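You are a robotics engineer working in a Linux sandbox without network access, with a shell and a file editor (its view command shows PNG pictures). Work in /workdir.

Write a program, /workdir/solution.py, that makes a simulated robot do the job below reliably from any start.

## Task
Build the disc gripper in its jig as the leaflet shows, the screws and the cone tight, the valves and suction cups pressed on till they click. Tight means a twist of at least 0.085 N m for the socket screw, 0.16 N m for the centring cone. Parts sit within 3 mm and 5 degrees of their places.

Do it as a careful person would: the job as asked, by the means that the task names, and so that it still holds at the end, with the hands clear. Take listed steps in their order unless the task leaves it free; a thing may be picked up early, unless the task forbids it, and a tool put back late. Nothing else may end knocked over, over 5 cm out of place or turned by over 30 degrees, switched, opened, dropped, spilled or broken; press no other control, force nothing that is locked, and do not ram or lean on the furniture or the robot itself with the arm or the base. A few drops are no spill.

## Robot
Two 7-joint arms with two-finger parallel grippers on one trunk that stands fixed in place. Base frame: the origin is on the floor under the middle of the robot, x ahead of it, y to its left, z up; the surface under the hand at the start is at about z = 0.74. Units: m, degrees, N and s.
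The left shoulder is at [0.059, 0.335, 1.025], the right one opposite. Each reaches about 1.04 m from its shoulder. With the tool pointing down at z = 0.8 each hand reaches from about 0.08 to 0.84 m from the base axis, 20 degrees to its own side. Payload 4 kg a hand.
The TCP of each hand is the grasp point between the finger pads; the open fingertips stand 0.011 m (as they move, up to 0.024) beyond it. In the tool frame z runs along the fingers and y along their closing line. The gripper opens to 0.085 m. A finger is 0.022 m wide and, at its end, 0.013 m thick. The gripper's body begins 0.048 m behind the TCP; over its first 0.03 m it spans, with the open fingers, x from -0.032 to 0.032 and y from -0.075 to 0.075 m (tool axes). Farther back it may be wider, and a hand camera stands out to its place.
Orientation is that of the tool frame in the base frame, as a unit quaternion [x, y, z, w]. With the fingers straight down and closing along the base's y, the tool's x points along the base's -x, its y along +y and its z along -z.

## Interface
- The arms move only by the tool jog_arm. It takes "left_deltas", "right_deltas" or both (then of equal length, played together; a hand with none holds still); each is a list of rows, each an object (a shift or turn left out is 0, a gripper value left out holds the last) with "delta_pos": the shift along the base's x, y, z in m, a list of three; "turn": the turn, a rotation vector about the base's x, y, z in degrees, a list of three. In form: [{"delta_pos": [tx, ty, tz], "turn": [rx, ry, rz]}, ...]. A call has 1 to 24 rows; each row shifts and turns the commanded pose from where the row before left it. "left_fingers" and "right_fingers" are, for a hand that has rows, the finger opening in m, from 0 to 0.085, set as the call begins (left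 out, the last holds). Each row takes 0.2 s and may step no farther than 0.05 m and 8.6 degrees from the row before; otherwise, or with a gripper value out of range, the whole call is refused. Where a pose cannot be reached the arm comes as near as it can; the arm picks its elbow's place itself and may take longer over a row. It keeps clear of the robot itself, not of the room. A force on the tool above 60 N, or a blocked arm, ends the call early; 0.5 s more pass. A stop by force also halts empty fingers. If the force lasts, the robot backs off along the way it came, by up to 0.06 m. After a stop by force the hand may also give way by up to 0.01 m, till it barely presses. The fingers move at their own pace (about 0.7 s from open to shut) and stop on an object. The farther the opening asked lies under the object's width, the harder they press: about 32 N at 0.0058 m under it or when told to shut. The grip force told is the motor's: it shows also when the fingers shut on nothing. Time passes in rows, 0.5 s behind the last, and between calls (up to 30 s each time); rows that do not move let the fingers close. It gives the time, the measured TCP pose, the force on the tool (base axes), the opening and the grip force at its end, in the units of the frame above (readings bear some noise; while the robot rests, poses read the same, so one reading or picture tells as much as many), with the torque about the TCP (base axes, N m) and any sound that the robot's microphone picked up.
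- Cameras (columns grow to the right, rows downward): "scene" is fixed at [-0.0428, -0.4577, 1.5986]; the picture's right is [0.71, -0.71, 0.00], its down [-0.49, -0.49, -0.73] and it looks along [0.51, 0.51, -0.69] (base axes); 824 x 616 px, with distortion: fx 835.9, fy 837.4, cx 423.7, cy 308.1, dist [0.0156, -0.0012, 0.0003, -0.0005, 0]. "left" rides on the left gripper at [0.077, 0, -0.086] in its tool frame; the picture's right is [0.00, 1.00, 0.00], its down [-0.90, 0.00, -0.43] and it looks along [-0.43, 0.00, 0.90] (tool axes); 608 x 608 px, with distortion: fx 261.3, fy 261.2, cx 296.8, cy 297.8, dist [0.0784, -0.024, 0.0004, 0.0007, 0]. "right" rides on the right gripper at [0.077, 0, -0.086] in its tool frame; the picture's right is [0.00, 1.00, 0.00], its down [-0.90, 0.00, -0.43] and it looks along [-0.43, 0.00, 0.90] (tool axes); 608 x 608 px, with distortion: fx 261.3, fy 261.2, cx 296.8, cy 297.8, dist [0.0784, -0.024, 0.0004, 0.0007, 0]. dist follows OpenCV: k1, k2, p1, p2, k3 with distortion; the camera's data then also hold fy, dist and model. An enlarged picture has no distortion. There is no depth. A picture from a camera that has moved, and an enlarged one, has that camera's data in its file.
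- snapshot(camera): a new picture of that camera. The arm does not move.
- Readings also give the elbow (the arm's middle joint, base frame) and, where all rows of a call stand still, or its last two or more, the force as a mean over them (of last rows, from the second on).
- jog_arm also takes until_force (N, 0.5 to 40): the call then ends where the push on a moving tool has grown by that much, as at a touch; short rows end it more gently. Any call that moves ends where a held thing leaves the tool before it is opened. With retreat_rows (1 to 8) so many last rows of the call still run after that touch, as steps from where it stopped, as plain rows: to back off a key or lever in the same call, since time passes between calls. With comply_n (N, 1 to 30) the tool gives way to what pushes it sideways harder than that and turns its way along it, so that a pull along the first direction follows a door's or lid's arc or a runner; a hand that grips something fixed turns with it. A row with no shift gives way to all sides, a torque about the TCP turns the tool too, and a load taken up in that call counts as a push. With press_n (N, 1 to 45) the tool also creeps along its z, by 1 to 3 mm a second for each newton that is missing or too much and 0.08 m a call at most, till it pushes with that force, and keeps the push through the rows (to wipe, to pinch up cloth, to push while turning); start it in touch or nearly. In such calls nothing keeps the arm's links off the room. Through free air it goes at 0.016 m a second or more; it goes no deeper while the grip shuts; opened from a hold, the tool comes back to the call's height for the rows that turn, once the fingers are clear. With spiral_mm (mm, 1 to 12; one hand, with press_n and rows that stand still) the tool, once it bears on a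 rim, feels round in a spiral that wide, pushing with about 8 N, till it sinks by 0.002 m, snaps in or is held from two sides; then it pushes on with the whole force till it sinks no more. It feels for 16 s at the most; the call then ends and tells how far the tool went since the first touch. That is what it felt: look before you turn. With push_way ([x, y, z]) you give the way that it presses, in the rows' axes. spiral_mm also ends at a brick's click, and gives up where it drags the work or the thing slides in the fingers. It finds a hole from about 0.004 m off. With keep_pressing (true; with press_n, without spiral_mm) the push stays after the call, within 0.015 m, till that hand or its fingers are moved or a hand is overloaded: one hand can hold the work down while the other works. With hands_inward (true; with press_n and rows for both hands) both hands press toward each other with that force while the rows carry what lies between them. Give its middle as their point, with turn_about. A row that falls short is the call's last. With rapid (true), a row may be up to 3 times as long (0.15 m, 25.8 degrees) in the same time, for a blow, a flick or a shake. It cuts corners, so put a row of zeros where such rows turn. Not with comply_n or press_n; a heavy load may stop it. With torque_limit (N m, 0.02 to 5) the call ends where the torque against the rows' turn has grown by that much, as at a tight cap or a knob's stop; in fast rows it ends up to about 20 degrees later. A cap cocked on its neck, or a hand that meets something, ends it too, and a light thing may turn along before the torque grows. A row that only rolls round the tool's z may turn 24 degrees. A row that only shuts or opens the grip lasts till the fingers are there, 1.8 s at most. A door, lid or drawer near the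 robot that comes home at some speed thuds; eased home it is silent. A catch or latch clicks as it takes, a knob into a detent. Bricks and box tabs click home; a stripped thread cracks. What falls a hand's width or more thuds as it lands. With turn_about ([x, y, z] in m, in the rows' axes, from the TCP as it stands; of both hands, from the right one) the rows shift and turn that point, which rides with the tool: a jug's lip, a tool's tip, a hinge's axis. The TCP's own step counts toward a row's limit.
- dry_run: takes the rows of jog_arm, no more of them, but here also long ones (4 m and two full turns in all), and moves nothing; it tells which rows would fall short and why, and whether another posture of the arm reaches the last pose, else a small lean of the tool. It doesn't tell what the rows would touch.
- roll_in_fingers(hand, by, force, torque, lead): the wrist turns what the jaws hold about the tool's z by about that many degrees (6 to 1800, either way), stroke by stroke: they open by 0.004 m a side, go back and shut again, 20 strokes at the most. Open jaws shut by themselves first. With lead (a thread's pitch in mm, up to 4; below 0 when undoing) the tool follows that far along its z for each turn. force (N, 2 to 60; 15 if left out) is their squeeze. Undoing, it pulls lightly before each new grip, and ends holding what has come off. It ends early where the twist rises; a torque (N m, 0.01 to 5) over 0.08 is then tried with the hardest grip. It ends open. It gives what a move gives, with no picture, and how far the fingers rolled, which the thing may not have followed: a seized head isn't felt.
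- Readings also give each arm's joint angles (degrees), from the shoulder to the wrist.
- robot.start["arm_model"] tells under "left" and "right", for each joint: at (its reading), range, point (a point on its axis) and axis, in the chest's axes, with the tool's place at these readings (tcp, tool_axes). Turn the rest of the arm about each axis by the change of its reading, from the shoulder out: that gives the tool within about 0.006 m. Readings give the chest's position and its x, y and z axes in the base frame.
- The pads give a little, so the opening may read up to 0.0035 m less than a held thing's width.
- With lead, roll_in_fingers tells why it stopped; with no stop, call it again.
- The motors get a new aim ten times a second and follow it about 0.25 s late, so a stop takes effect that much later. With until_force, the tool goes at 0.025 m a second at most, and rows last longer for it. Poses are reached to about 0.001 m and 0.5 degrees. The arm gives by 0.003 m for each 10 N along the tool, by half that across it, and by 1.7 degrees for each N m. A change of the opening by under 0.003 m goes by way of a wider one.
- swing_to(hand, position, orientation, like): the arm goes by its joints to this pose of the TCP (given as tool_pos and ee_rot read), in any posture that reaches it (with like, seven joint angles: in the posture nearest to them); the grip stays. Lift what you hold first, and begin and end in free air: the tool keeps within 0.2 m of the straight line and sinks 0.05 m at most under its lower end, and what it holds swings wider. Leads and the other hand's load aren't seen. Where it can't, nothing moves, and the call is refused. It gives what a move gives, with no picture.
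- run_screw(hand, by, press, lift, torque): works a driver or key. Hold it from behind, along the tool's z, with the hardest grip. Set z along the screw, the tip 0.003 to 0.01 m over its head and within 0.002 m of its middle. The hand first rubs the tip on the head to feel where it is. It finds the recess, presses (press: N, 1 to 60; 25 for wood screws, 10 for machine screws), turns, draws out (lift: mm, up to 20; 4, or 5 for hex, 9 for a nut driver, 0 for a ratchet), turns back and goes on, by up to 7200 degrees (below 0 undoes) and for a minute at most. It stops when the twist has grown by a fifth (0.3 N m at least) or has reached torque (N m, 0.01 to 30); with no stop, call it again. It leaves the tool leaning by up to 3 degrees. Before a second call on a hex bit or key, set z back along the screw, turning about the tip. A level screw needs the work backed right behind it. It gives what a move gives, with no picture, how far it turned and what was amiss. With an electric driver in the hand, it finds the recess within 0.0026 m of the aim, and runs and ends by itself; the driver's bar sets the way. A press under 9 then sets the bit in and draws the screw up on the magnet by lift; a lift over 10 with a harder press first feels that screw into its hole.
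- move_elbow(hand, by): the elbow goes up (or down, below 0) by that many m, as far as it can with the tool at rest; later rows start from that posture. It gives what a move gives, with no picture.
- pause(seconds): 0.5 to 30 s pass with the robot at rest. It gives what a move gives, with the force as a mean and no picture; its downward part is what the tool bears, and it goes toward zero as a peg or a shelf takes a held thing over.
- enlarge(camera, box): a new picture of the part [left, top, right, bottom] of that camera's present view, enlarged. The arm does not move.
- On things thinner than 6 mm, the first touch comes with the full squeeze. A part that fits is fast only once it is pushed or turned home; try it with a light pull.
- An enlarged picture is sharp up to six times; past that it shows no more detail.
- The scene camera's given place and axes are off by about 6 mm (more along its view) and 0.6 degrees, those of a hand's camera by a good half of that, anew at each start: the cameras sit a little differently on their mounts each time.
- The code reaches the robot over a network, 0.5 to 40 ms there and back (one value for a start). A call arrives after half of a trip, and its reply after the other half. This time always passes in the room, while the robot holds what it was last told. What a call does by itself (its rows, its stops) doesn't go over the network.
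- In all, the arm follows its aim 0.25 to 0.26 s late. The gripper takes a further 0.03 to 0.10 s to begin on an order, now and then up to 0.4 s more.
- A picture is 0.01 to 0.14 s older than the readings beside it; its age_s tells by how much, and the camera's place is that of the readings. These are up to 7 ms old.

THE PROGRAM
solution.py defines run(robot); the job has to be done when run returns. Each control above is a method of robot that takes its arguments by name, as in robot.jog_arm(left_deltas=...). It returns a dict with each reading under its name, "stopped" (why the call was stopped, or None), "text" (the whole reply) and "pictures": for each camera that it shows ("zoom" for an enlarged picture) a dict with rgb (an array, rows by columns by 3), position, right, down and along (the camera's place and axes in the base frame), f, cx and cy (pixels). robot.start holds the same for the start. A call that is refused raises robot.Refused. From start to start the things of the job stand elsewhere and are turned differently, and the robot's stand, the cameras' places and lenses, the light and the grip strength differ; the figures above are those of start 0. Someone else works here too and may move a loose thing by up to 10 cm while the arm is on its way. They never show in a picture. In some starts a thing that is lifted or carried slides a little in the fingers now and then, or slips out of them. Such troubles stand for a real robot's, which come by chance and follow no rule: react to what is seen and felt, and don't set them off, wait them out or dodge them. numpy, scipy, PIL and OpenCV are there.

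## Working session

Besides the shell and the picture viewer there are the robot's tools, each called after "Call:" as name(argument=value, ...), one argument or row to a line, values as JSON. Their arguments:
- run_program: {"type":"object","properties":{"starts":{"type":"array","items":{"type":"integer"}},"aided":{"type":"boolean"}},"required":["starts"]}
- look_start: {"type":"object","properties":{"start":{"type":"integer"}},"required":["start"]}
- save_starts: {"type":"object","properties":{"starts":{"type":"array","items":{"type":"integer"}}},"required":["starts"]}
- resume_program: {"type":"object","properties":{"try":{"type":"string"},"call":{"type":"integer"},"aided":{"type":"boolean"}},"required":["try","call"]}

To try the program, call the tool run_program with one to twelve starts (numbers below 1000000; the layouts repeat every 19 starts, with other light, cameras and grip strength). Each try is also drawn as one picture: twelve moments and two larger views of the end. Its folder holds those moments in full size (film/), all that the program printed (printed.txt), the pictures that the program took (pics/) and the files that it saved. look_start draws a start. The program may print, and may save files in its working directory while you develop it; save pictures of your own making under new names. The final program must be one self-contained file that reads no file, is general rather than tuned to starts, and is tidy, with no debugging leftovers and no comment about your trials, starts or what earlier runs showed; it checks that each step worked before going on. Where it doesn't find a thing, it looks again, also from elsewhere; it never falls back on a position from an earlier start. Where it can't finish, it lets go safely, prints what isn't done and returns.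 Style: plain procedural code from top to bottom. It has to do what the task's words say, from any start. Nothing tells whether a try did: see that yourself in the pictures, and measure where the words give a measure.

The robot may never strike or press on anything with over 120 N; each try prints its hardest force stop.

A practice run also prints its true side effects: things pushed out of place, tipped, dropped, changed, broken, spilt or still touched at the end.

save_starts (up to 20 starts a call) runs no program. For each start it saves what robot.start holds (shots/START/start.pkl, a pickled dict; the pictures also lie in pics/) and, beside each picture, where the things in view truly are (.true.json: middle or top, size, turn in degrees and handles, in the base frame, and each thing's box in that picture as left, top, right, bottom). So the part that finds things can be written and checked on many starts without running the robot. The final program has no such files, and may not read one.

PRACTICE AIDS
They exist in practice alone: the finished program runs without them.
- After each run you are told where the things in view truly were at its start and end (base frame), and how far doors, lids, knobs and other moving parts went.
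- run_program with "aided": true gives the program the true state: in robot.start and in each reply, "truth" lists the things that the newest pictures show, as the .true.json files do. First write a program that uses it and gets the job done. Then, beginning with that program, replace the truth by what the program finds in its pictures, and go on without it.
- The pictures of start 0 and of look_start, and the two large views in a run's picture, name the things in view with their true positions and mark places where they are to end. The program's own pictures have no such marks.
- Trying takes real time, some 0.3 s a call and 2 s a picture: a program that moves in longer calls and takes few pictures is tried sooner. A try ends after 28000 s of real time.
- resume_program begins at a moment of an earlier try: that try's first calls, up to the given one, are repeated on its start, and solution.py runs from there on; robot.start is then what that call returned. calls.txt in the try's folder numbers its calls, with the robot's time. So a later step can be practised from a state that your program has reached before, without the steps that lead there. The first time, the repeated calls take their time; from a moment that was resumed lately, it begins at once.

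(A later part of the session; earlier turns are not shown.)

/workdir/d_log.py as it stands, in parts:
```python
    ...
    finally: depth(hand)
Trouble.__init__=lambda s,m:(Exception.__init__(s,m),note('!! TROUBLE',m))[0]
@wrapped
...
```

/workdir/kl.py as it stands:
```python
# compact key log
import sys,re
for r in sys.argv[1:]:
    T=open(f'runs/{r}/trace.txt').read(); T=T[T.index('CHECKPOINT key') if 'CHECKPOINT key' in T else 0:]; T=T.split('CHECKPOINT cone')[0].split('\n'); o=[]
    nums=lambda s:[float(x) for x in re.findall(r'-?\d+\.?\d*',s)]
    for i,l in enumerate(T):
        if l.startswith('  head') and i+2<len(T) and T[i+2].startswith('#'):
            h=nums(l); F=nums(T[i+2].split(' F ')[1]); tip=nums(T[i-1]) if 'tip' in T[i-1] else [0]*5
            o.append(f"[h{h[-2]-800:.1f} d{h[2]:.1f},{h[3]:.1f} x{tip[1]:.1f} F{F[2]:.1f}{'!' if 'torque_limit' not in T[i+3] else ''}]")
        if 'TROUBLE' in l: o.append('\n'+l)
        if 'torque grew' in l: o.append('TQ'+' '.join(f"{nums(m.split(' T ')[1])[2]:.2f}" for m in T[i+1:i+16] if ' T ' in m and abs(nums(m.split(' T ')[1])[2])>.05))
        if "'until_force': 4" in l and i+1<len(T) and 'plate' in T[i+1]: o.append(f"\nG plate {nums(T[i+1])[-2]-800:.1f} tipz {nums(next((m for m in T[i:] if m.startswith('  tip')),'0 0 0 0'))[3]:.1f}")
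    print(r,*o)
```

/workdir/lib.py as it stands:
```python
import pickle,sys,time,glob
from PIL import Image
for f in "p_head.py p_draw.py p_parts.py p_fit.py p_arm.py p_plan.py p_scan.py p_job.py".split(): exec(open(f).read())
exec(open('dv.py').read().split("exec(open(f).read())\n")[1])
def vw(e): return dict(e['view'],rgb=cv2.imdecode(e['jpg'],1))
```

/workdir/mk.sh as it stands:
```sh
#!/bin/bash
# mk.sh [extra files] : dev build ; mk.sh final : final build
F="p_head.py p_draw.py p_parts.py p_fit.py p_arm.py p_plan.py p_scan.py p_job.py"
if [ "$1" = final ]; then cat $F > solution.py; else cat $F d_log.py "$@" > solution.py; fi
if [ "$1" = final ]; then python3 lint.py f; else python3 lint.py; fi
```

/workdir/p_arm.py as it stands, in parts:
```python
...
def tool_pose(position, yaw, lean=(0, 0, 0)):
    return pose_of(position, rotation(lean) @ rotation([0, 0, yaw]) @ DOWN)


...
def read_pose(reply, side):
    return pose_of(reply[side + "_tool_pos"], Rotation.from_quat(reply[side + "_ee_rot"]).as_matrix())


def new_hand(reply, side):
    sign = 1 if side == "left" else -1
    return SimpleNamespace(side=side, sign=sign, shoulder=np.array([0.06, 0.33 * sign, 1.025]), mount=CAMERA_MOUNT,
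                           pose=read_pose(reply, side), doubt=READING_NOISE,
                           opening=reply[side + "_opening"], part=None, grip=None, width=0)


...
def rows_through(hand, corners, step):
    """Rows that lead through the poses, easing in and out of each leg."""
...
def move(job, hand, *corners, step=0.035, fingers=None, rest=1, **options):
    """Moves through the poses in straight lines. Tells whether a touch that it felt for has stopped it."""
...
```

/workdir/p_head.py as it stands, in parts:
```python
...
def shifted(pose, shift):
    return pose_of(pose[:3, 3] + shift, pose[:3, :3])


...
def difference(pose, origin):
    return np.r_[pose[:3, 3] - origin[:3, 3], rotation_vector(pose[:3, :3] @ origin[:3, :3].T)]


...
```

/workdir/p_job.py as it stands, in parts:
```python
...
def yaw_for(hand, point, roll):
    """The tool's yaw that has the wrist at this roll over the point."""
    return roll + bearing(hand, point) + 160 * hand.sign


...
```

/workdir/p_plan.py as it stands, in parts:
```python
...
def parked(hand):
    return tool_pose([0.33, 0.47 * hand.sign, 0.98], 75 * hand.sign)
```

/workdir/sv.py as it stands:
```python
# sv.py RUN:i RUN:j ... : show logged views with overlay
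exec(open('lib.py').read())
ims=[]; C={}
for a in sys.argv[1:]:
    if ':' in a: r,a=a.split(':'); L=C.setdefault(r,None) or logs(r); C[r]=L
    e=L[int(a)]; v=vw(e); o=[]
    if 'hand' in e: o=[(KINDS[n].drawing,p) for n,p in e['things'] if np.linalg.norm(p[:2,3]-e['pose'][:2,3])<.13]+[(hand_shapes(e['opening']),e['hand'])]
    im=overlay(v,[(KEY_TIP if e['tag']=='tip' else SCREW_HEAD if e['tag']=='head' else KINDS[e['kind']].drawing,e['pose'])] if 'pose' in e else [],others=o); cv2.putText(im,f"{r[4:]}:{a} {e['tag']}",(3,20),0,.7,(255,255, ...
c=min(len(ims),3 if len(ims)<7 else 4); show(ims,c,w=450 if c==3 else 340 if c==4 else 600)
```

```bash
cd /workdir && cat > ee.py <<'EOF'
import sys,re,glob,numpy as np
nums=lambda s:[float(x) for x in re.findall(r'-?\d+\.?\d*(?:e-?\d+)?',s)]
R={}
for r in sum([sorted(glob.glob(f'runs/{a}*')) for a in sys.argv[1:]],[]):
    try: T=open(r+'/trace.txt').read().split('\n')
    except: continue
    for i,l in enumerate(T):
        if l.startswith('  grip') and T[i+1].startswith('  measure') and T[i+2].startswith('#') and T[i+3].startswith('#'):
            a,b=T[i+2],T[i+3]; P=lambda s:np.array(nums(s.split(' y')[0].split('[')[-1])); E=lambda s:np.array(nums(s.split(' e ')[1].split(' F ')[0]))
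            d=(P(a)+E(a)-P(b))[:2]; R.setdefault(l.split()[1],[]).append((np.linalg.norm(d),r[5:],a.split()[0],a.split()[2],d.round(1).tolist(),'sp' if 'spiral' in T[i+4] else ''))
for k,v in R.items():
    print(k,len(v),'rms',np.sqrt(np.mean([x[0]**2 for x in v])).round(2),'spirals',sum(x[-1]=='sp' for x in v),[x[1:] for x in sorted(v)[::-1][:4]])
EOF
python3 ee.py 026 027 028; echo; python3 ee.py 030
```

```text
block 11 rms 1.5 spirals 2 [('028_start60', '#37', 'r', [-0.7, -2.1], ''), ('028_start67', '#40', 'l', [1.3, -1.4], ''), ('028_start63', '#42', 'l', [1.7, 0.7], ''), ('028_start68', '#40', 'l', [1.0, 1.3], '')]
plate 9 rms 1.6 spirals 0 [('028_start61', '#52', 'l', [-0.3, -2.2], ''), ('028_start59', '#64', 'l', [1.6, -1.2], ''), ('028_start60', '#52', 'l', [0.0, 2.0], ''), ('028_start67', '#55', 'l', [-1.3, -0.7], '')]
screw 18 rms 1.33 spirals 18 [('028_start63', '#91', 'r', [2.4, 1.5], 'sp'), ('028_start59', '#100', 'r', [1.8, 0.5], 'sp'), ('028_start60', '#70', 'r', [0.4, 1.7], 'sp'), ('028_start61', '#69', 'r', [0.7, 1.6], 'sp')]
cone 9 rms 2.28 spirals 1 [('028_start61', '#316', 'l', [0.7, -4.1], 'sp'), ('028_start68', '#304', 'l', [-2.1, -2.1], ''), ('028_start67', '#292', 'r', [2.6, -0.8], ''), ('028_start66', '#297', 'r', [1.6, -1.4], '')]
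valve 31 rms 1.49 spirals 7 [('028_start59', '#422', 'l', [-2.6, -1.4], ''), ('028_start66', '#344', 'l', [-2.7, 0.0], ''), ('028_start59', '#403', 'l', [-2.6, 0.2], ''), ('028_start66', '#362', 'l', [0.0, 2.2], '')]
spring 23 rms 1.22 spirals 13 [('028_start68', '#414', 'r', [-0.5, 1.9], ''), ('028_start68', '#431', 'l', [-1.4, 1.3], 'sp'), ('028_start67', '#412', 'l', [-1.8, -0.6], 'sp'), ('028_start61', '#460', 'l', [-1.0, 1.5], 'sp')]
cup 12 rms 1.78 spirals 2 [('028_start68', '#510', 'l', [-1.5, 2.9], 'sp'), ('028_start68', '#492', 'l', [-1.6, -2.8], ''), ('028_start67', '#481', 'l', [1.9, 0.2], ''), ('028_start63', '#526', 'l', [-1.8, 0.2], '')]

block 10 rms 1.27 spirals 1 [('030_start64', '#54', 'l', [1.1, -2.2], ''), ('030_start59', '#56', 'l', [1.1, 1.3], ''), ('030_start57', '#57', 'l', [-1.7, 0.0], ''), ('030_start62', '#69', 'l', [-1.3, -0.5], '')]
plate 10 rms 2.07 spirals 1 [('030_start63', '#63', 'l', [3.6, -0.2], ''), ('030_start61', '#52', 'l', [-1.7, -2.0], ''), ('030_start66', '#80', 'l', [2.5, -0.2], ''), ('030_start58', '#92', 'l', [2.0, -1.3], '')]
screw 19 rms 1.54 spirals 19 [('030_start61', '#87', 'r', [-2.5, -2.0], 'sp'), ('030_start65', '#124', 'r', [1.2, -1.8], 'sp'), ('030_start63', '#80', 'r', [0.5, 2.1], 'sp'), ('030_start58', '#110', 'r', [-1.7, -0.4], 'sp')]
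cone 8 rms 2.12 spirals 1 [('030_start63', '#323', 'r', [3.5, 0.1], ''), ('030_start66', '#315', 'r', [2.3, -1.4], ''), ('030_start62', '#347', 'l', [-1.3, 1.8], ''), ('030_start59', '#369', 'l', [2.1, -0.6], 'sp')]
valve 29 rms 1.38 spirals 6 [('030_start64', '#399', 'l', [2.2, 1.3], ''), ('030_start64', '#382', 'r', [-1.8, 1.7], ''), ('030_start60', '#423', 'l', [-1.5, -1.8], ''), ('030_start66', '#368', 'l', [-2.2, 0.6], '')]
spring 33 rms 1.82 spirals 8 [('030_start59', '#482', 'l', [2.3, -3.8], 'sp'), ('030_start59', '#460', 'r', [2.2, -3.2], 'sp'), ('030_start58', '#487', 'r', [2.0, -1.9], ''), ('030_start59', '#555', 'r', [2.0, -1.9], '')]
cup 28 rms 1.88 spirals 1 [('030_start59', '#571', 'r', [-4.0, -2.7], ''), ('030_start58', '#588', 'r', [-0.9, 2.4], ''), ('030_start66', '#503', 'r', [2.3, 1.1], ''), ('030_start63', '#567', 'l', [1.8, 1.8], '')]
```

```bash
cd /workdir && python3 kl.py 030_start58 030_start60 030_start61 030_start63 030_start64 030_start65 | sed 's/!! TROUBLE//' | cut -c1-700; python3 sv.py 030_start58:68 030_start59:58 030_start60:56 030_start62:57 030_start60:58 030_start59:74
```

```text
030_start58 
G plate 3.4 tipz 100.5 [h21.9 d0.6,0.0 x-1.9 F7.8!] [h21.9 d0.3,-0.0 x-1.9 F4.6] [h21.8 d-0.4,0.0 x-1.9 F5.4] [h21.9 d0.6,0.0 x-1.9 F5.0] [h21.9 d-0.2,0.0 x-1.9 F2.3] 
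 the key has shifted in the fingers 
G plate 3.3 tipz 103.3 [h21.1 d0.0,-0.0 x-1.2 F-0.1] [h19.7 d-1.3,0.0 x-1.2 F3.3] [h19.2 d1.0,0.0 x-1.2 F5.6] [h19.5 d1.0,-0.0 x-1.2 F0.0] TQ0.13 0.18 
 the key needs a fresh grip 
G plate 3.7 tipz 103.1 [h24.0 d-2.0,0.0 x-3.1 F2.5] [h23.5 d0.8,0.0 x-3.1 F2.6] [h22.9 d1.1,0.0 x-3.2 F3.0] [h22.4 d-0.5,0.0 x-3.2 F2.1] 
 the key has shifted in the fingers 
G plate 3.4 tipz 108.5 [h21.5 d-0.6,-0.0 x-0.8 F4.0] [h21.2 d-0.1,-0.0 x-0.8 F-1.0] [h19.7 d0.4,0.0 x-0.7 F1.4] [h18.7 d-0.2,-0.0 x-0.7 F2.8] TQ0.13 0.15 0.14 0.17
030_start60 
G plate 2.5 tipz 101.9 [h22.0 d0.5,-0.0 x-2.5 F5.8] [h22.3 d-0.1,-0.0 x-2.5 F0.9] [h21.2 d1.1,-0.0 x-2.6 F0.6] 
 the key has shifted in the fingers 
G plate 2.0 tipz 104.9 [h19.9 d-1.3,-0.0 x-0.7 F4.2] [h19.7 d0.6,-0.0 x-0.8 F3.5] [h19.2 d-0.2,-0.0 x-0.7 F2.1] [h18.4 d0.8,-0.0 x-0.8 F0.9] [h17.2 d-0.5,-0.0 x-0.8 F-0.1] TQ0.15 0.11 0.20 
 the key needs a fresh grip 
G plate 2.7 tipz 102.2 [h23.0 d0.4,0.0 x2.0 F-0.7] [h21.5 d0.8,-0.0 x2.0 F3.1] [h20.9 d-1.3,-0.0 x1.9 F-0.2] 
 the key has shifted in the fingers 
G plate 2.8 tipz 112.3 [h19.5 d1.2,-0.0 x8.4 F2.6] [h18.8 d-0.0,-0.0 x8.4 F2.3] [h18.0 d-0.3,0.0 x8.4 F2.3] [h17.2 d-0.4,0.0 x8.4 F2.5] [h16.5 d0.1,0.0 x8.4 F3.9] TQ0.07 0.11 0.10 0.15 0.19
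030_start61 
G plate 2.7 tipz 113.8 [h22.2 d-0.6,0.0 x1.0 F2.9] [h21.7 d1.2,-0.0 x1.0 F5.8] [h21.9 d-0.1,-0.0 x1.0 F0.3] [h20.6 d-0.1,-0.0 x1.0 F2.7] [h20.0 d-1.1,-0.0 x1.1 F1.8] [h19.1 d0.1,-0.0 x1.0 F0.9] [h17.9 d-0.5,-0.0 x1.0 F3.5] [h17.5 d1.2,-0.0 x1.0 F2.8] TQ0.08 0.12 0.19 
G plate 1.7 tipz 113.9 [h23.0 d1.1,0.0 x1.0 F3.1] [h22.5 d0.0,-0.0 x0.9 F-0.7] [h20.9 d0.1,-0.0 x1.0 F1.5] [h19.9 d-0.3,-0.0 x1.0 F2.5] [h19.2 d-0.2,-0.0 x0.9 F2.6] 
 the key has shifted in the fingers 
 the key needs a fresh grip 
G plate 1.6 tipz 101.2 [h18.5 d0.2,-0.0 x-5.9 F3.6] [h18.1 d0.2,-0.0 x-5.9 F-0.3] [h16.6 d-0.4,-0.0 x-6.0 F3.6] TQ0.16
030_start63 
G plate 1.7 tipz 101.7 [h22.4 d-0.5,-0.0 x-0.6 F2.3] [h21.6 d1.3,0.0 x-0.6 F3.9] [h21.3 d-0.4,-0.0 x-0.6 F0.6] [h20.0 d-0.4,-0.0 x-0.7 F2.4] [h19.3 d-0.4,-0.0 x0.8 F6.7!] 
 the key has shifted in the fingers 
G plate 3.6 tipz 105.4 [h19.3 d1.2,0.0 x-0.8 F6.2!] [h19.3 d0.5,0.0 x-0.8 F5.0] [h19.3 d-1.0,-0.0 x-0.8 F1.2] [h18.2 d-0.4,-0.0 x-0.9 F-1.0] [h17.0 d0.6,0.0 x-0.8 F3.0] TQ0.15 0.16 
G plate 2.3 tipz 105.5 [h23.3 d-0.1,-0.0 x-0.9 F0.2] [h22.0 d0.8,-0.0 x-0.9 F3.8] [h21.6 d0.3,-0.0 x-0.9 F1.9] [h20.8 d-0.6,-0.0 x-0.9 F-0.2] [h19.3 d0.5,-0.0 x-0.9 F3.0] [h18.7 d-0.3,-0.0 x-0.9 F2.9] [h18.1 d0.3,-0.0 x-0.9 F-0.9] [h16.4 d-0.9,-0.0 x0.1 F5.1] TQ0.12 0.15 0.17
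030_start64 
G plate 3.5 tipz 102.1 [h22.6 d0.6,0.0 x-2.7 F6.9!] [h22.6 d-0.4,0.0 x-2.6 F6.9!] [h22.6 d-0.7,0.0 x-2.8 F2.6] [h22.0 d0.5,-0.0 x-2.8 F3.2] [h21.5 d-0.1,0.0 x-2.8 F3.9] [h21.1 d0.3,-0.0 x-2.8 F2.2] [h20.3 d-0.9,-0.0 x-2.8 F2.7] [h19.7 d0.3,0.0 x-2.9 F4.9] 
 the key has shifted in the fingers 
G plate 3.8 tipz 105.0 [h19.6 d0.4,-0.0 x-1.8 F-0.3] 
 the key has shifted in the fingers 
G plate 3.5 tipz 107.6 [h18.1 d-0.6,-0.0 x-0.8 F2.3] TQ0.07 0.09 0.14 0.15 0.18 
G plate 3.8 tipz 107.5 [h23.6 d-0.3,-0.0 x-0.8 F3.1] [h23.0 d0.6,-0.0 x-0.7 F7.6!] [h23.0 d-0.2,-0.0 x-0.8 F6.1!] [h23.0 d-0.8,-0.0 x-0.7 F6.3!] [h23.0 d0.8,-0.0 x-0.7 F-0.2] [h21.6 d-0.3,-0.0 x-0.7 F1.9] [h20.7 d0.2,-0.0 x-0.7 F2.1] [h19.9 d1.4,0.0 x-0.8 F5.6] [h20.0 d-0.7,-0.0 x-0.8 F2.9] [h19.4 d0.7,-0.0 x-0.7 F0.1] [h18.0 d-0.3,-0.0 x-0.7 F3.1] TQ0.09 0.14 0.13 0.15 0.18
030_start65 
G plate 3.7 tipz 109.7 [h21.9 d0.8,0.0 x-0.9 F4.7] [h21.8 d-1.4,0.0 x-0.9 F4.9] [h21.8 d0.5,-0.0 x-0.9 F2.3] [h21.0 d-1.8,-0.0 x-0.9 F4.5] [h20.8 d2.6,-0.0 x-0.9 F6.7!] [h20.8 d-1.1,-0.0 x-0.9 F3.1] [h20.3 d-0.0,-0.0 x-0.9 F-0.4] [h18.8 d-0.2,-0.0 x-1.0 F0.5] [h17.5 d-0.6,-0.0 x-1.0 F6.2!] [h17.5 d2.0,0.0 x-1.0 F11.0!] [h18.2 d0.3,0.0 x-1.0 F9.8!] [h18.2 d-1.6,-0.0 x-0.9 F6.4!] [h18.2 d-1.4,-0.0 x-0.9 F-0.4] TQ0.17 
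G plate 2.0 tipz 109.8 [h22.2 d2.5,-0.0 x-1.0 F2.8] 
 the key has shifted in the fingers 
 the key needs a fresh grip 
 the key has slipped from the fingers
```

View /tmp/a.png

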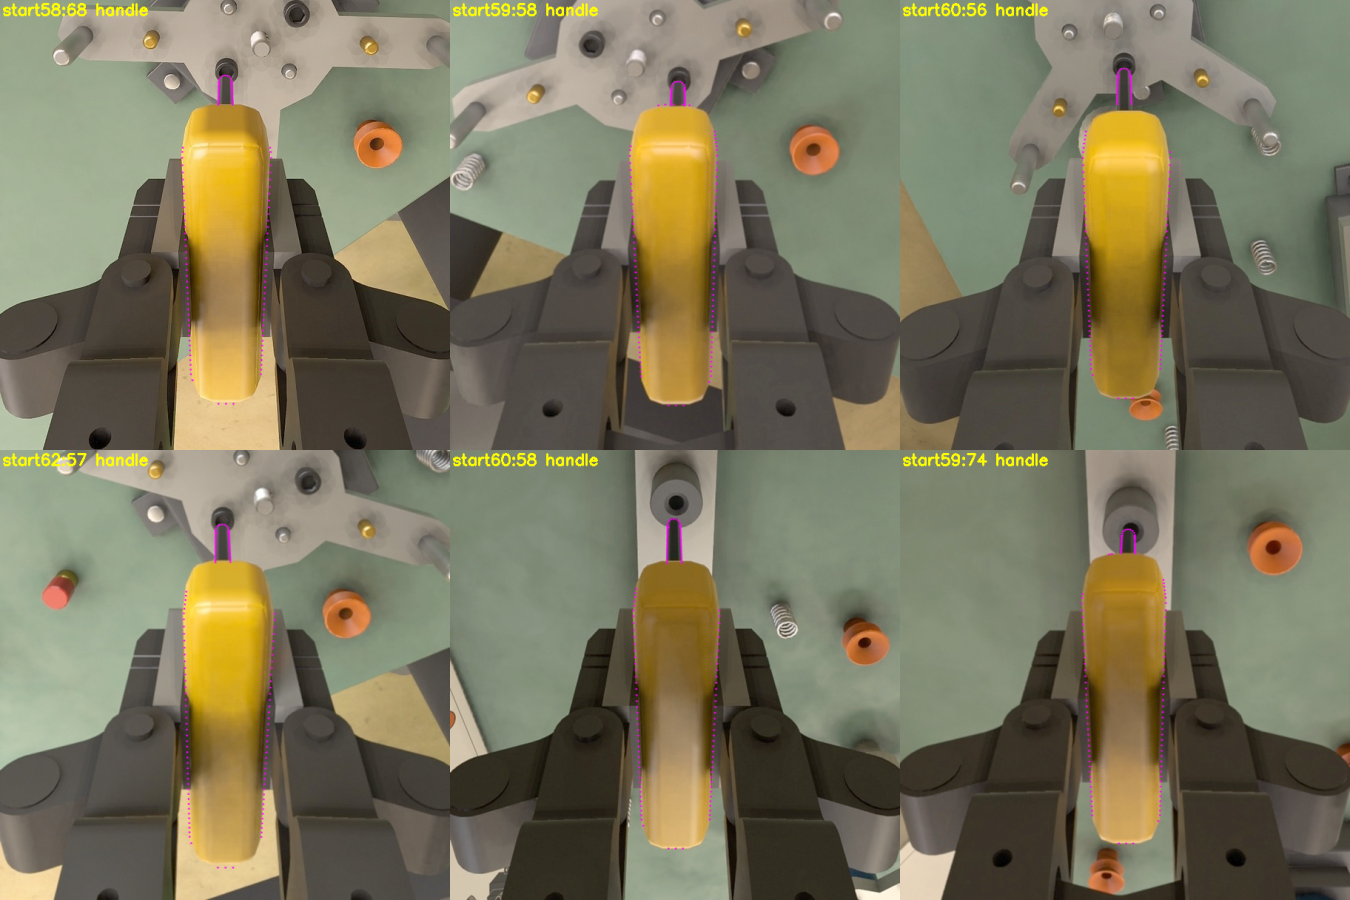

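```bash
cd /workdir && cat > x_drift.py <<'EOF'
def blend_in(hand,m): pass
def run(robot):
    job = SimpleNamespace(robot=robot, reply=robot.start, things=[], clicked=False, wall=np.zeros((0, 3)), hands=[new_hand(robot.start, side) for side in ("left", "right")])
    for hand in job.hands: move(job, hand, parked(hand), fingers=0.03)
    hand=job.hands[1]; rng=np.random.default_rng(1)
    def rep(tag,E):
        E=np.array(E); print(tag,'means by quarter',[q.mean(0)[:3].round(1).tolist() for q in np.array_split(E,4)],'sd of diff/1.41',(np.diff(E,axis=0).std(0)/1.41).round(2), 'rot',E[-5:,3:].mean(0).round(2))
    e=lambda:difference(read_pose(job.reply,'right'),hand.pose)*[1e3,1e3,1e3,1,1,1]
    E=[]
    for i in range(40):
        p=[rng.uniform(.38,.6),rng.uniform(-.35,0),rng.uniform(.92,.97)]
        move(job,hand,tool_pose(p,yaw_for(hand,p,rng.uniform(-140,140))),step=0.04); E.append(e())
    rep('travel',E); E=[]; p=np.array([.55,-.05,.92]); move(job,hand,tool_pose(p,yaw_for(hand,p,130)))
    for i in range(32):
        move(job,hand,tool_pose(p,yaw_for(hand,p,-150 if i%2==0 else 130))); E.append(e())
    rep('turn',E); rep('turn even',E[::2]); E=[]
    for i in range(32):
        move(job,hand,shifted(hand.pose,np.array([.05,0,-.018])*(-1)**i),step=.015,rest=0); E.append(e())
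    rep('short',E); rep('short even',E[::2]); E=[]
    for i in range(32):
        move(job,hand,shifted(hand.pose,np.array([0,0,-.008])*(-1)**i),step=.002,rest=0); E.append(e())
    rep('tiny',E); E=[]
    for i in range(32):
        move(job,hand,shifted(hand.pose,np.array([0.001,0,0])*(-1)**i),step=.002,rest=0); E.append(e())
    rep('1mm',E)
EOF
./mk.sh x_drift.py
```

```text
build ok
```

Call:
run_program(
  starts=[59,65],
)

```text
start 59: the program ran to its end; ended at 559 s after 211 calls; force stops 0; side effects: none; picture: runs/031_start59/film.png
truly, at the start (base frame, m): wrist block middle [0.379, 0.034, 0.765], turned 84.0 degrees; cross plate middle [0.471, 0.168, 0.759], turned 1.0 degrees; coil spring middle [0.342, -0.072, 0.751], turned -77.0 degrees; coil spring middle [0.626, -0.078, 0.751], turned -41.0 degrees; coil spring middle [0.588, -0.197, 0.751], turned 79.0 degrees; coil spring middle [0.44, -0.533, 0.751], turned -53.0 degrees; socket screw middle [0.588, -0.32, 0.775], turned -90.0 degrees; socket screw middle [0.588, -0.36, 0.775], turned -90.0 degrees; centring cone middle [0.352, -0.211, 0.764], turned -59.0 degrees; red air valve middle [0.532, -0.032, 0.752], turned 64.0 degrees; red air valve middle [0.368, 0.279, 0.752], turned -144.0 degrees; red air valve middle [0.516, -0.09, 0.752], turned -133.0 degrees; red air valve middle [0.445, -0.005, 0.752], turned 37.0 degrees; suction cup middle [0.444, -0.244, 0.751], turned 89.0 degrees; suction cup middle [0.391, -0.401, 0.751], turned -94.0 degrees; suction cup middle [0.607, -0.142, 0.751], turned 140.0 degrees
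truly, at the end (base frame, m): wrist block middle [0.379, 0.034, 0.765], turned 84.0 degrees; cross plate middle [0.471, 0.168, 0.759], turned 1.0 degrees; coil spring middle [0.342, -0.072, 0.751], turned -77.0 degrees; coil spring middle [0.626, -0.078, 0.751], turned -41.0 degrees; coil spring middle [0.588, -0.197, 0.751], turned 79.0 degrees; coil spring middle [0.44, -0.533, 0.751], turned -53.0 degrees; socket screw middle [0.588, -0.32, 0.775], turned -90.0 degrees; socket screw middle [0.588, -0.36, 0.775], turned -90.0 degrees; centring cone middle [0.352, -0.211, 0.764], turned -59.0 degrees; red air valve middle [0.532, -0.032, 0.752], turned 64.0 degrees; red air valve middle [0.368, 0.279, 0.752], turned -144.0 degrees; red air valve middle [0.516, -0.09, 0.752], turned -133.0 degrees; red air valve middle [0.445, -0.005, 0.752], turned 37.0 degrees; suction cup middle [0.444, -0.244, 0.751], turned 89.0 degrees; suction cup middle [0.607, -0.142, 0.751], turned 140.0 degrees; suction cup middle [0.515, -0.399, 0.751], turned -8.0 degrees
travel means by quarter [[-0.5, -0.4, 1.7], [0.4, 0.9, 1.6], [-1.4, 1.8, 2.8], [-1.1, 1.7, 4.1]] sd of diff/1.41 [1.11 1.1  1.37 0.14 0.14 0.16] rot [-0.14 -0.09  0.39]
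turn means by quarter [[-0.5, 2.6, 5.6], [-1.1, 2.0, 4.9], [-1.4, 2.6, 5.7], [-0.9, 2.4, 5.9]] sd of diff/1.41 [0.81 0.74 0.95 0.15 0.12 0.13] rot [0.06 0.06 0.15]
turn even means by quarter [[-0.4, 2.7, 6.1], [-1.3, 2.5, 5.1], [-1.8, 2.9, 5.7], [-1.4, 2.1, 6.0]] sd of diff/1.41 [0.61 0.72 1.12 0.11 0.12 0.15] rot [-0.02  0.13  0.05]
short means by quarter [[-1.3, 2.9, 5.2], [-0.9, 2.1, 5.0], [-1.2, 1.8, 5.6], [-1.3, 3.0, 4.8]] sd of diff/1.41 [0.78 0.92 0.74 0.04 0.12 0.08] rot [ 0.11 -0.05  0.19]
short even means by quarter [[-1.4, 2.8, 5.0], [-1.1, 2.4, 4.9], [-0.8, 1.5, 5.8], [-1.4, 3.0, 4.9]] sd of diff/1.41 [0.82 1.   0.82 0.   0.07 0.  ] rot [0.11 0.05 0.26]
tiny means by quarter [[-0.7, 2.2, 5.8], [-0.9, 2.4, 5.5], [-0.8, 2.7, 5.4], [-1.0, 1.7, 5.4]] sd of diff/1.41 [0.68 0.76 0.59 0.   0.04 0.04] rot [ 0.11 -0.    0.16]
1mm means by quarter [[-1.2, 2.7, 5.7], [-1.3, 1.5, 5.5], [-0.7, 1.9, 5.0], [-0.6, 1.4, 5.7]] sd of diff/1.41 [0.55 0.79 0.69 0.   0.04 0.04] rot [ 0.11 -0.    0.14]

start 65: the program ran to its end; ended at 556 s after 211 calls; force stops 0; side effects: none; picture: runs/031_start65/film.png
truly, at the start (base frame, m): wrist block middle [0.573, 0.141, 0.765], turned -123.0 degrees; cross plate middle [0.616, 0.287, 0.759], turned -5.0 degrees; coil spring middle [0.621, -0.044, 0.751], turned 31.0 degrees; coil spring middle [0.499, -0.14, 0.751], turned 61.0 degrees; coil spring middle [0.442, -0.1, 0.751], turned -104.0 degrees; coil spring middle [0.382, -0.122, 0.751], turned 56.0 degrees; socket screw middle [0.638, -0.17, 0.775], turned -90.0 degrees; socket screw middle [0.638, -0.21, 0.775], turned -90.0 degrees; centring cone middle [0.62, -0.093, 0.764], turned 106.0 degrees; red air valve middle [0.38, 0.309, 0.752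], turned 74.0 degrees; red air valve middle [0.524, 0.307, 0.752], turned -90.0 degrees; red air valve middle [0.387, 0.379, 0.752], turned 84.0 degrees; red air valve middle [0.684, 0.014, 0.752], turned 54.0 degrees; suction cup middle [0.399, 0.106, 0.751], turned -151.0 degrees; suction cup middle [0.426, -0.276, 0.751], turned 124.0 degrees; suction cup middle [0.616, 0.06, 0.751], turned -141.0 degrees
truly, at the end (base frame, m): wrist block middle [0.573, 0.141, 0.765], turned -123.0 degrees; cross plate middle [0.616, 0.287, 0.759], turned -5.0 degrees; coil spring middle [0.621, -0.044, 0.751], turned 31.0 degrees; coil spring middle [0.499, -0.14, 0.751], turned 61.0 degrees; coil spring middle [0.442, -0.1, 0.751], turned -104.0 degrees; coil spring middle [0.382, -0.122, 0.751], turned 56.0 degrees; socket screw middle [0.638, -0.17, 0.775], turned -90.0 degrees; socket screw middle [0.638, -0.21, 0.775], turned -90.0 degrees; centring cone middle [0.62, -0.093, 0.764], turned 106.0 degrees; red air valve middle [0.38, 0.309, 0.752], turned 74.0 degrees; red air valve middle [0.524, 0.307, 0.752], turned -90.0 degrees; red air valve middle [0.387, 0.379, 0.752], turned 84.0 degrees; red air valve middle [0.684, 0.014, 0.752], turned 54.0 degrees; suction cup middle [0.399, 0.106, 0.751], turned -151.0 degrees; suction cup middle [0.426, -0.276, 0.751], turned 124.0 degrees; suction cup middle [0.616, 0.06, 0.751], turned -141.0 degrees
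travel means by quarter [[-0.5, -0.9, 0.4], [-0.1, 0.8, 1.4], [-1.1, 1.7, 2.6], [-0.8, 0.8, 3.5]] sd of diff/1.41 [1.1  1.26 1.58 0.21 0.2  0.15] rot [-0.04 -0.1   0.03]
turn means by quarter [[-1.4, 2.1, 4.8], [-1.7, 1.4, 4.9], [-0.9, 1.7, 5.4], [-1.5, 1.6, 5.0]] sd of diff/1.41 [0.57 0.87 0.79 0.12 0.19 0.14] rot [ 0.19 -0.18 -0.61]
turn even means by quarter [[-1.8, 1.7, 5.1], [-1.8, 1.5, 5.4], [-0.7, 2.2, 5.8], [-1.5, 1.5, 4.9]] sd of diff/1.41 [0.77 0.75 1.02 0.08 0.16 0.18] rot [ 0.27 -0.11 -0.47]
short means by quarter [[-0.9, 1.3, 5.1], [-2.4, 2.1, 5.3], [-2.0, 1.6, 4.4], [-1.0, 1.5, 5.2]] sd of diff/1.41 [1.06 0.87 1.18 0.08 0.14 0.  ] rot [ 0.18 -0.02 -0.66]
short even means by quarter [[-0.9, 1.6, 4.9], [-2.1, 1.9, 4.9], [-2.2, 1.5, 3.7], [-0.7, 1.3, 4.8]] sd of diff/1.41 [0.93 0.76 1.1  0.   0.04 0.  ] rot [ 0.11  0.09 -0.66]
tiny means by quarter [[-1.2, 1.4, 5.1], [-1.0, 1.5, 5.4], [-1.1, 1.7, 5.0], [-0.8, 1.4, 5.2]] sd of diff/1.41 [0.83 0.77 0.88 0.08 0.02 0.  ] rot [ 0.18 -0.   -0.66]
1mm means by quarter [[-1.0, 1.7, 4.4], [-1.3, 2.0, 5.1], [-0.8, 1.7, 3.8], [-1.4, 1.6, 3.9]] sd of diff/1.41 [0.6  0.71 0.32 0.07 0.   0.  ] rot [ 0.16 -0.   -0.66]
```

```bash
cd /workdir && cat > /tmp/t.py <<'EOF'
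exec(open('lib.py').read())
for dec in (3,4,5):
    hand=SimpleNamespace(side='right',sign=-1,shoulder=np.array([.06,-.33,1.025])); hand.pose=parked(hand); rng=np.random.default_rng(1); E=[]; d=np.zeros(3)
    def mv(t,step):
        global d
        R=np.array(rows_through(hand,[t],step)); d=d+(np.round(R[:,:3],dec)-R[:,:3]).sum(0); hand.pose=t; return d*1e3
    for i in range(40):
        p=[rng.uniform(.38,.6),rng.uniform(-.35,0),rng.uniform(.92,.97)]
        E.append(mv(tool_pose(p,yaw_for(hand,p,rng.uniform(-140,140))),.04))
    p=np.array([.55,-.05,.92])
    print(dec,[q.mean(0).round(1).tolist() for q in np.array_split(np.array(E),4)],mv(tool_pose(p,yaw_for(hand,p,130)),.035))
EOF
python3 /tmp/t.py; sed -n 5,8p runs/031_start59/calls.txt | cut -c1-400
```

```text
3 [[11.4, 5.2, 12.3], [25.9, -8.0, 25.7], [41.7, -18.0, 12.6], [41.2, -21.4, 3.8]] [ 36. -29.  -6.]
4 [[-0.6, -0.4, 0.6], [-0.2, 1.1, 1.0], [-1.2, 2.1, 2.8], [-0.9, 1.8, 3.6]] [-1.4  2.2  4.9]
5 [[0.1, -0.0, -0.0], [0.1, 0.1, 0.0], [-0.2, 0.0, 0.1], [-0.2, 0.1, 0.2]] [-0.33  0.12  0.13]
5 16.9 s jog_arm
6 19.3 s jog_arm
7 22.0 s jog_arm
8 27.4 s jog_arm
```

```bash
cd /workdir && grep -A4 "heard: snap" runs/030_start59/trace.txt | grep '^#' | cut -c1-150 | head -16; grep -h "out of reach" runs/030*/trace.txt | head -3 | sed 's/.* o 0/o 0/' | cut -c1-420; cat runs/030*/trace.txt | grep -o "\['[a-z].*\]$" | sed -E 's/[-0-9.]+/N/g' | sort | uniq -c | sort -rn | cut -c1-260 | head -20
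```

```text
#391 1086.4 l jog_ {'press_n': 12} [500.8 -97.3 839.9] y16 e [ 0.  0. -0.] F [-2.7, 4.1, 12.9] T [0.08, 0.12, 0.01] o 0.014 24.1 ['heard: snap']
#392 1088.5 l jog_ {'left_fingers': 0.0228} [500.7 -97.3 840. ] y16 e [-0.  0.  0.] F [-0.1, 0.1, 0.4] T [-0.01, 0.02, -0.01] o 0.0228 0.0 
#393 1090.2 l jog_  [499.9 -98.6 877.1] y16 e [-0. -0. -0.] F [0.4, 0.7, -0.2] T [0.02, 0.01, -0.04] o 0.0228 0.0 
#408 1124.0 l jog_ {'press_n': 12} [433.2 -98.1 838.9] y-16 e [ 0. -0. -0.] F [-2.1, 3.2, 12.4] T [0.04, 0.01, -0.01] o 0.0149 23.5 ['heard: snap']
#409 1126.6 l jog_ {'left_fingers': 0.0228} [433.4 -98.1 839.2] y-16 e [ 0.2 -0.   0.2] F [0.2, 0.0, -0.2] T [-0.04, 0.01, -0.01] o 0.0225 0.0 
#410 1128.3 l jog_  [ 433.4 -100.3  877.4] y-16 e [ 0. -0. -0.] F [0.7, -0.2, -0.7] T [-0.03, -0.01, 0.03] o 0.0225 0.1 
#426 1168.9 r jog_ {'press_n': 12} [ 435.  -162.9  838.6] y16 e [-0. -0. -0.] F [-2.6, -1.5, 10.9] T [-0.03, -0.02, 0.01] o 0.014 23.7 ['heard: snap']
#427 1171.4 r jog_ {'right_fingers': 0.0228} [ 435.4 -162.1  840.1] y16 e [0.3 0.8 1.4] F [0.6, 0.6, -1.1] T [0.0, 0.01, -0.03] o 0.0228 0.0 
#428 1173.1 r jog_  [ 436.4 -162.4  879.5] y16 e [ 0. -0. -0.] F [-0.4, -0.1, -0.7] T [-0.02, -0.02, -0.03] o 0.0228 0.0 
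#444 1210.5 l jog_ {'press_n': 12} [ 501.8 -163.2  839. ] y165 e [ 0. -0. -0.] F [2.0, -0.2, 11.4] T [0.11, 0.01, -0.05] o 0.0149 23.9 ['heard: snap']
#445 1213.0 l jog_ {'left_fingers': 0.0228} [ 501.2 -162.   838.6] y165 e [-0.6  1.2 -0.3] F [0.2, -1.5, 0.8] T [0.02, 0.01, 0.01] o 0.0224 0.0 
#446 1214.9 l jog_  [ 499.6 -160.9  873.6] y165 e [-0.  0. -0.] F [0.0, 0.4, -0.4] T [0.0, -0.02, 0.01] o 0.0224 0.0 
#573 1543.5 r jog_ {'press_n': 12} [ 415.8 -182.7  862.1] y-135 e [-0. -0. -0.] F [-5.6, -3.8, 10.4] T [-0.02, 0.09, -0.02] o 0.0249 23.4 ['heard: sna
#574 1545.6 r jog_ {'right_fingers': 0.033} [ 415.9 -182.7  862.3] y-135 e [ 0.  -0.   0.2] F [0.0, 0.2, 1.2] T [-0.03, -0.01, 0.0] o 0.0334 0.1 
#575 1547.3 r jog_  [ 417.2 -181.   902.1] y-135 e [ 0.  0. -0.] F [0.8, 0.1, 0.2] T [0.03, -0.02, -0.02] o 0.0334 0.1 
#589 1579.9 r jog_ {'press_n': 12} [523.  -74.4 857.4] y-134 e [ 0.  0. -0.] F [2.4, 2.2, 10.9] T [-0.01, 0.05, 0.04] o 0.0245 23.7 ['heard: snap']
o 0.0138 21.8 ['right hand out of reach, approached as far as the arm can: row 11 (row 11: joint 1 at its end (1 is at the shoulder); short by 0.02 m and 2.0 degrees)']
o 0.0138 20.7 ['right hand out of reach, approached as far as the arm can: row 1 (row 1: joint 1 at its end (1 is at the shoulder); short by 0.008 m and 1.0 degrees)']
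o 0.0138 20.7 ['right hand out of reach, approached as far as the arm can: row 1 (row 1: joint 1 at its end (1 is at the shoulder); short by 0.01 m and 1.0 degrees)']
    173 ['stopped in row N (right hand): TOUCH']
    110 ['stopped in row N (left hand): TOUCH']
     53 ['heard: snap']
     17 ['stopped in row N (right hand): the torque grew by the amount asked; the commanded pose is now the measured one']
     16 ['the right tool went since the first touch: [N, N, N]']
     12 ['right hand out of reach, approached as far as the arm can: row N (row N: joint N at its end (N is at the shoulder); short by N m and N degrees)']
     11 ['the right tool went since the first touch: [N, N, N]', 'stopped in row N (right hand): it sank and bears again, or is held from two sides; the commanded pose is now the measured one']
      8 ['fingers rolled: N', 'strokes: N']
      8 ['fingers rolled: N', 'strokes: N', 'stopped: the twist at the wrist rose to the torque asked for']
      5 ['the left tool went since the first touch: [N, N, N]', 'stopped in row N (left hand): it sank and bears again, or is held from two sides; the commanded pose is now the measured one']
      4 ['stopped in row N (right hand): the held thing left the tool; the commanded pose is now the measured one']
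      3 ['the right tool went since the first touch: [N, N, N]', 'heard: snap', 'stopped in row N (right hand): it sank and bears again, or is held from two sides; the commanded pose is now the measured one']
      3 ['stopped in row N (left hand): the held thing left the tool; the commanded pose is now the measured one']
      1 ['the left tool went since the first touch: [N, N, N]']
      1 ['the left tool went since the first touch: [N, N, N]', 'heard: snap', 'stopped in row N (left hand): it sank and bears again, or is held from two sides; the commanded pose is now the measured one']
      1 ['left hand out of reach, approached as far as the arm can: row N (row N: joint N, N at its end (N is at the shoulder); short by N m and N degrees)']
      1 ['heard: thud', 'stopped in row N (right hand): the held thing left the tool; the commanded pose is now the measured one']
```

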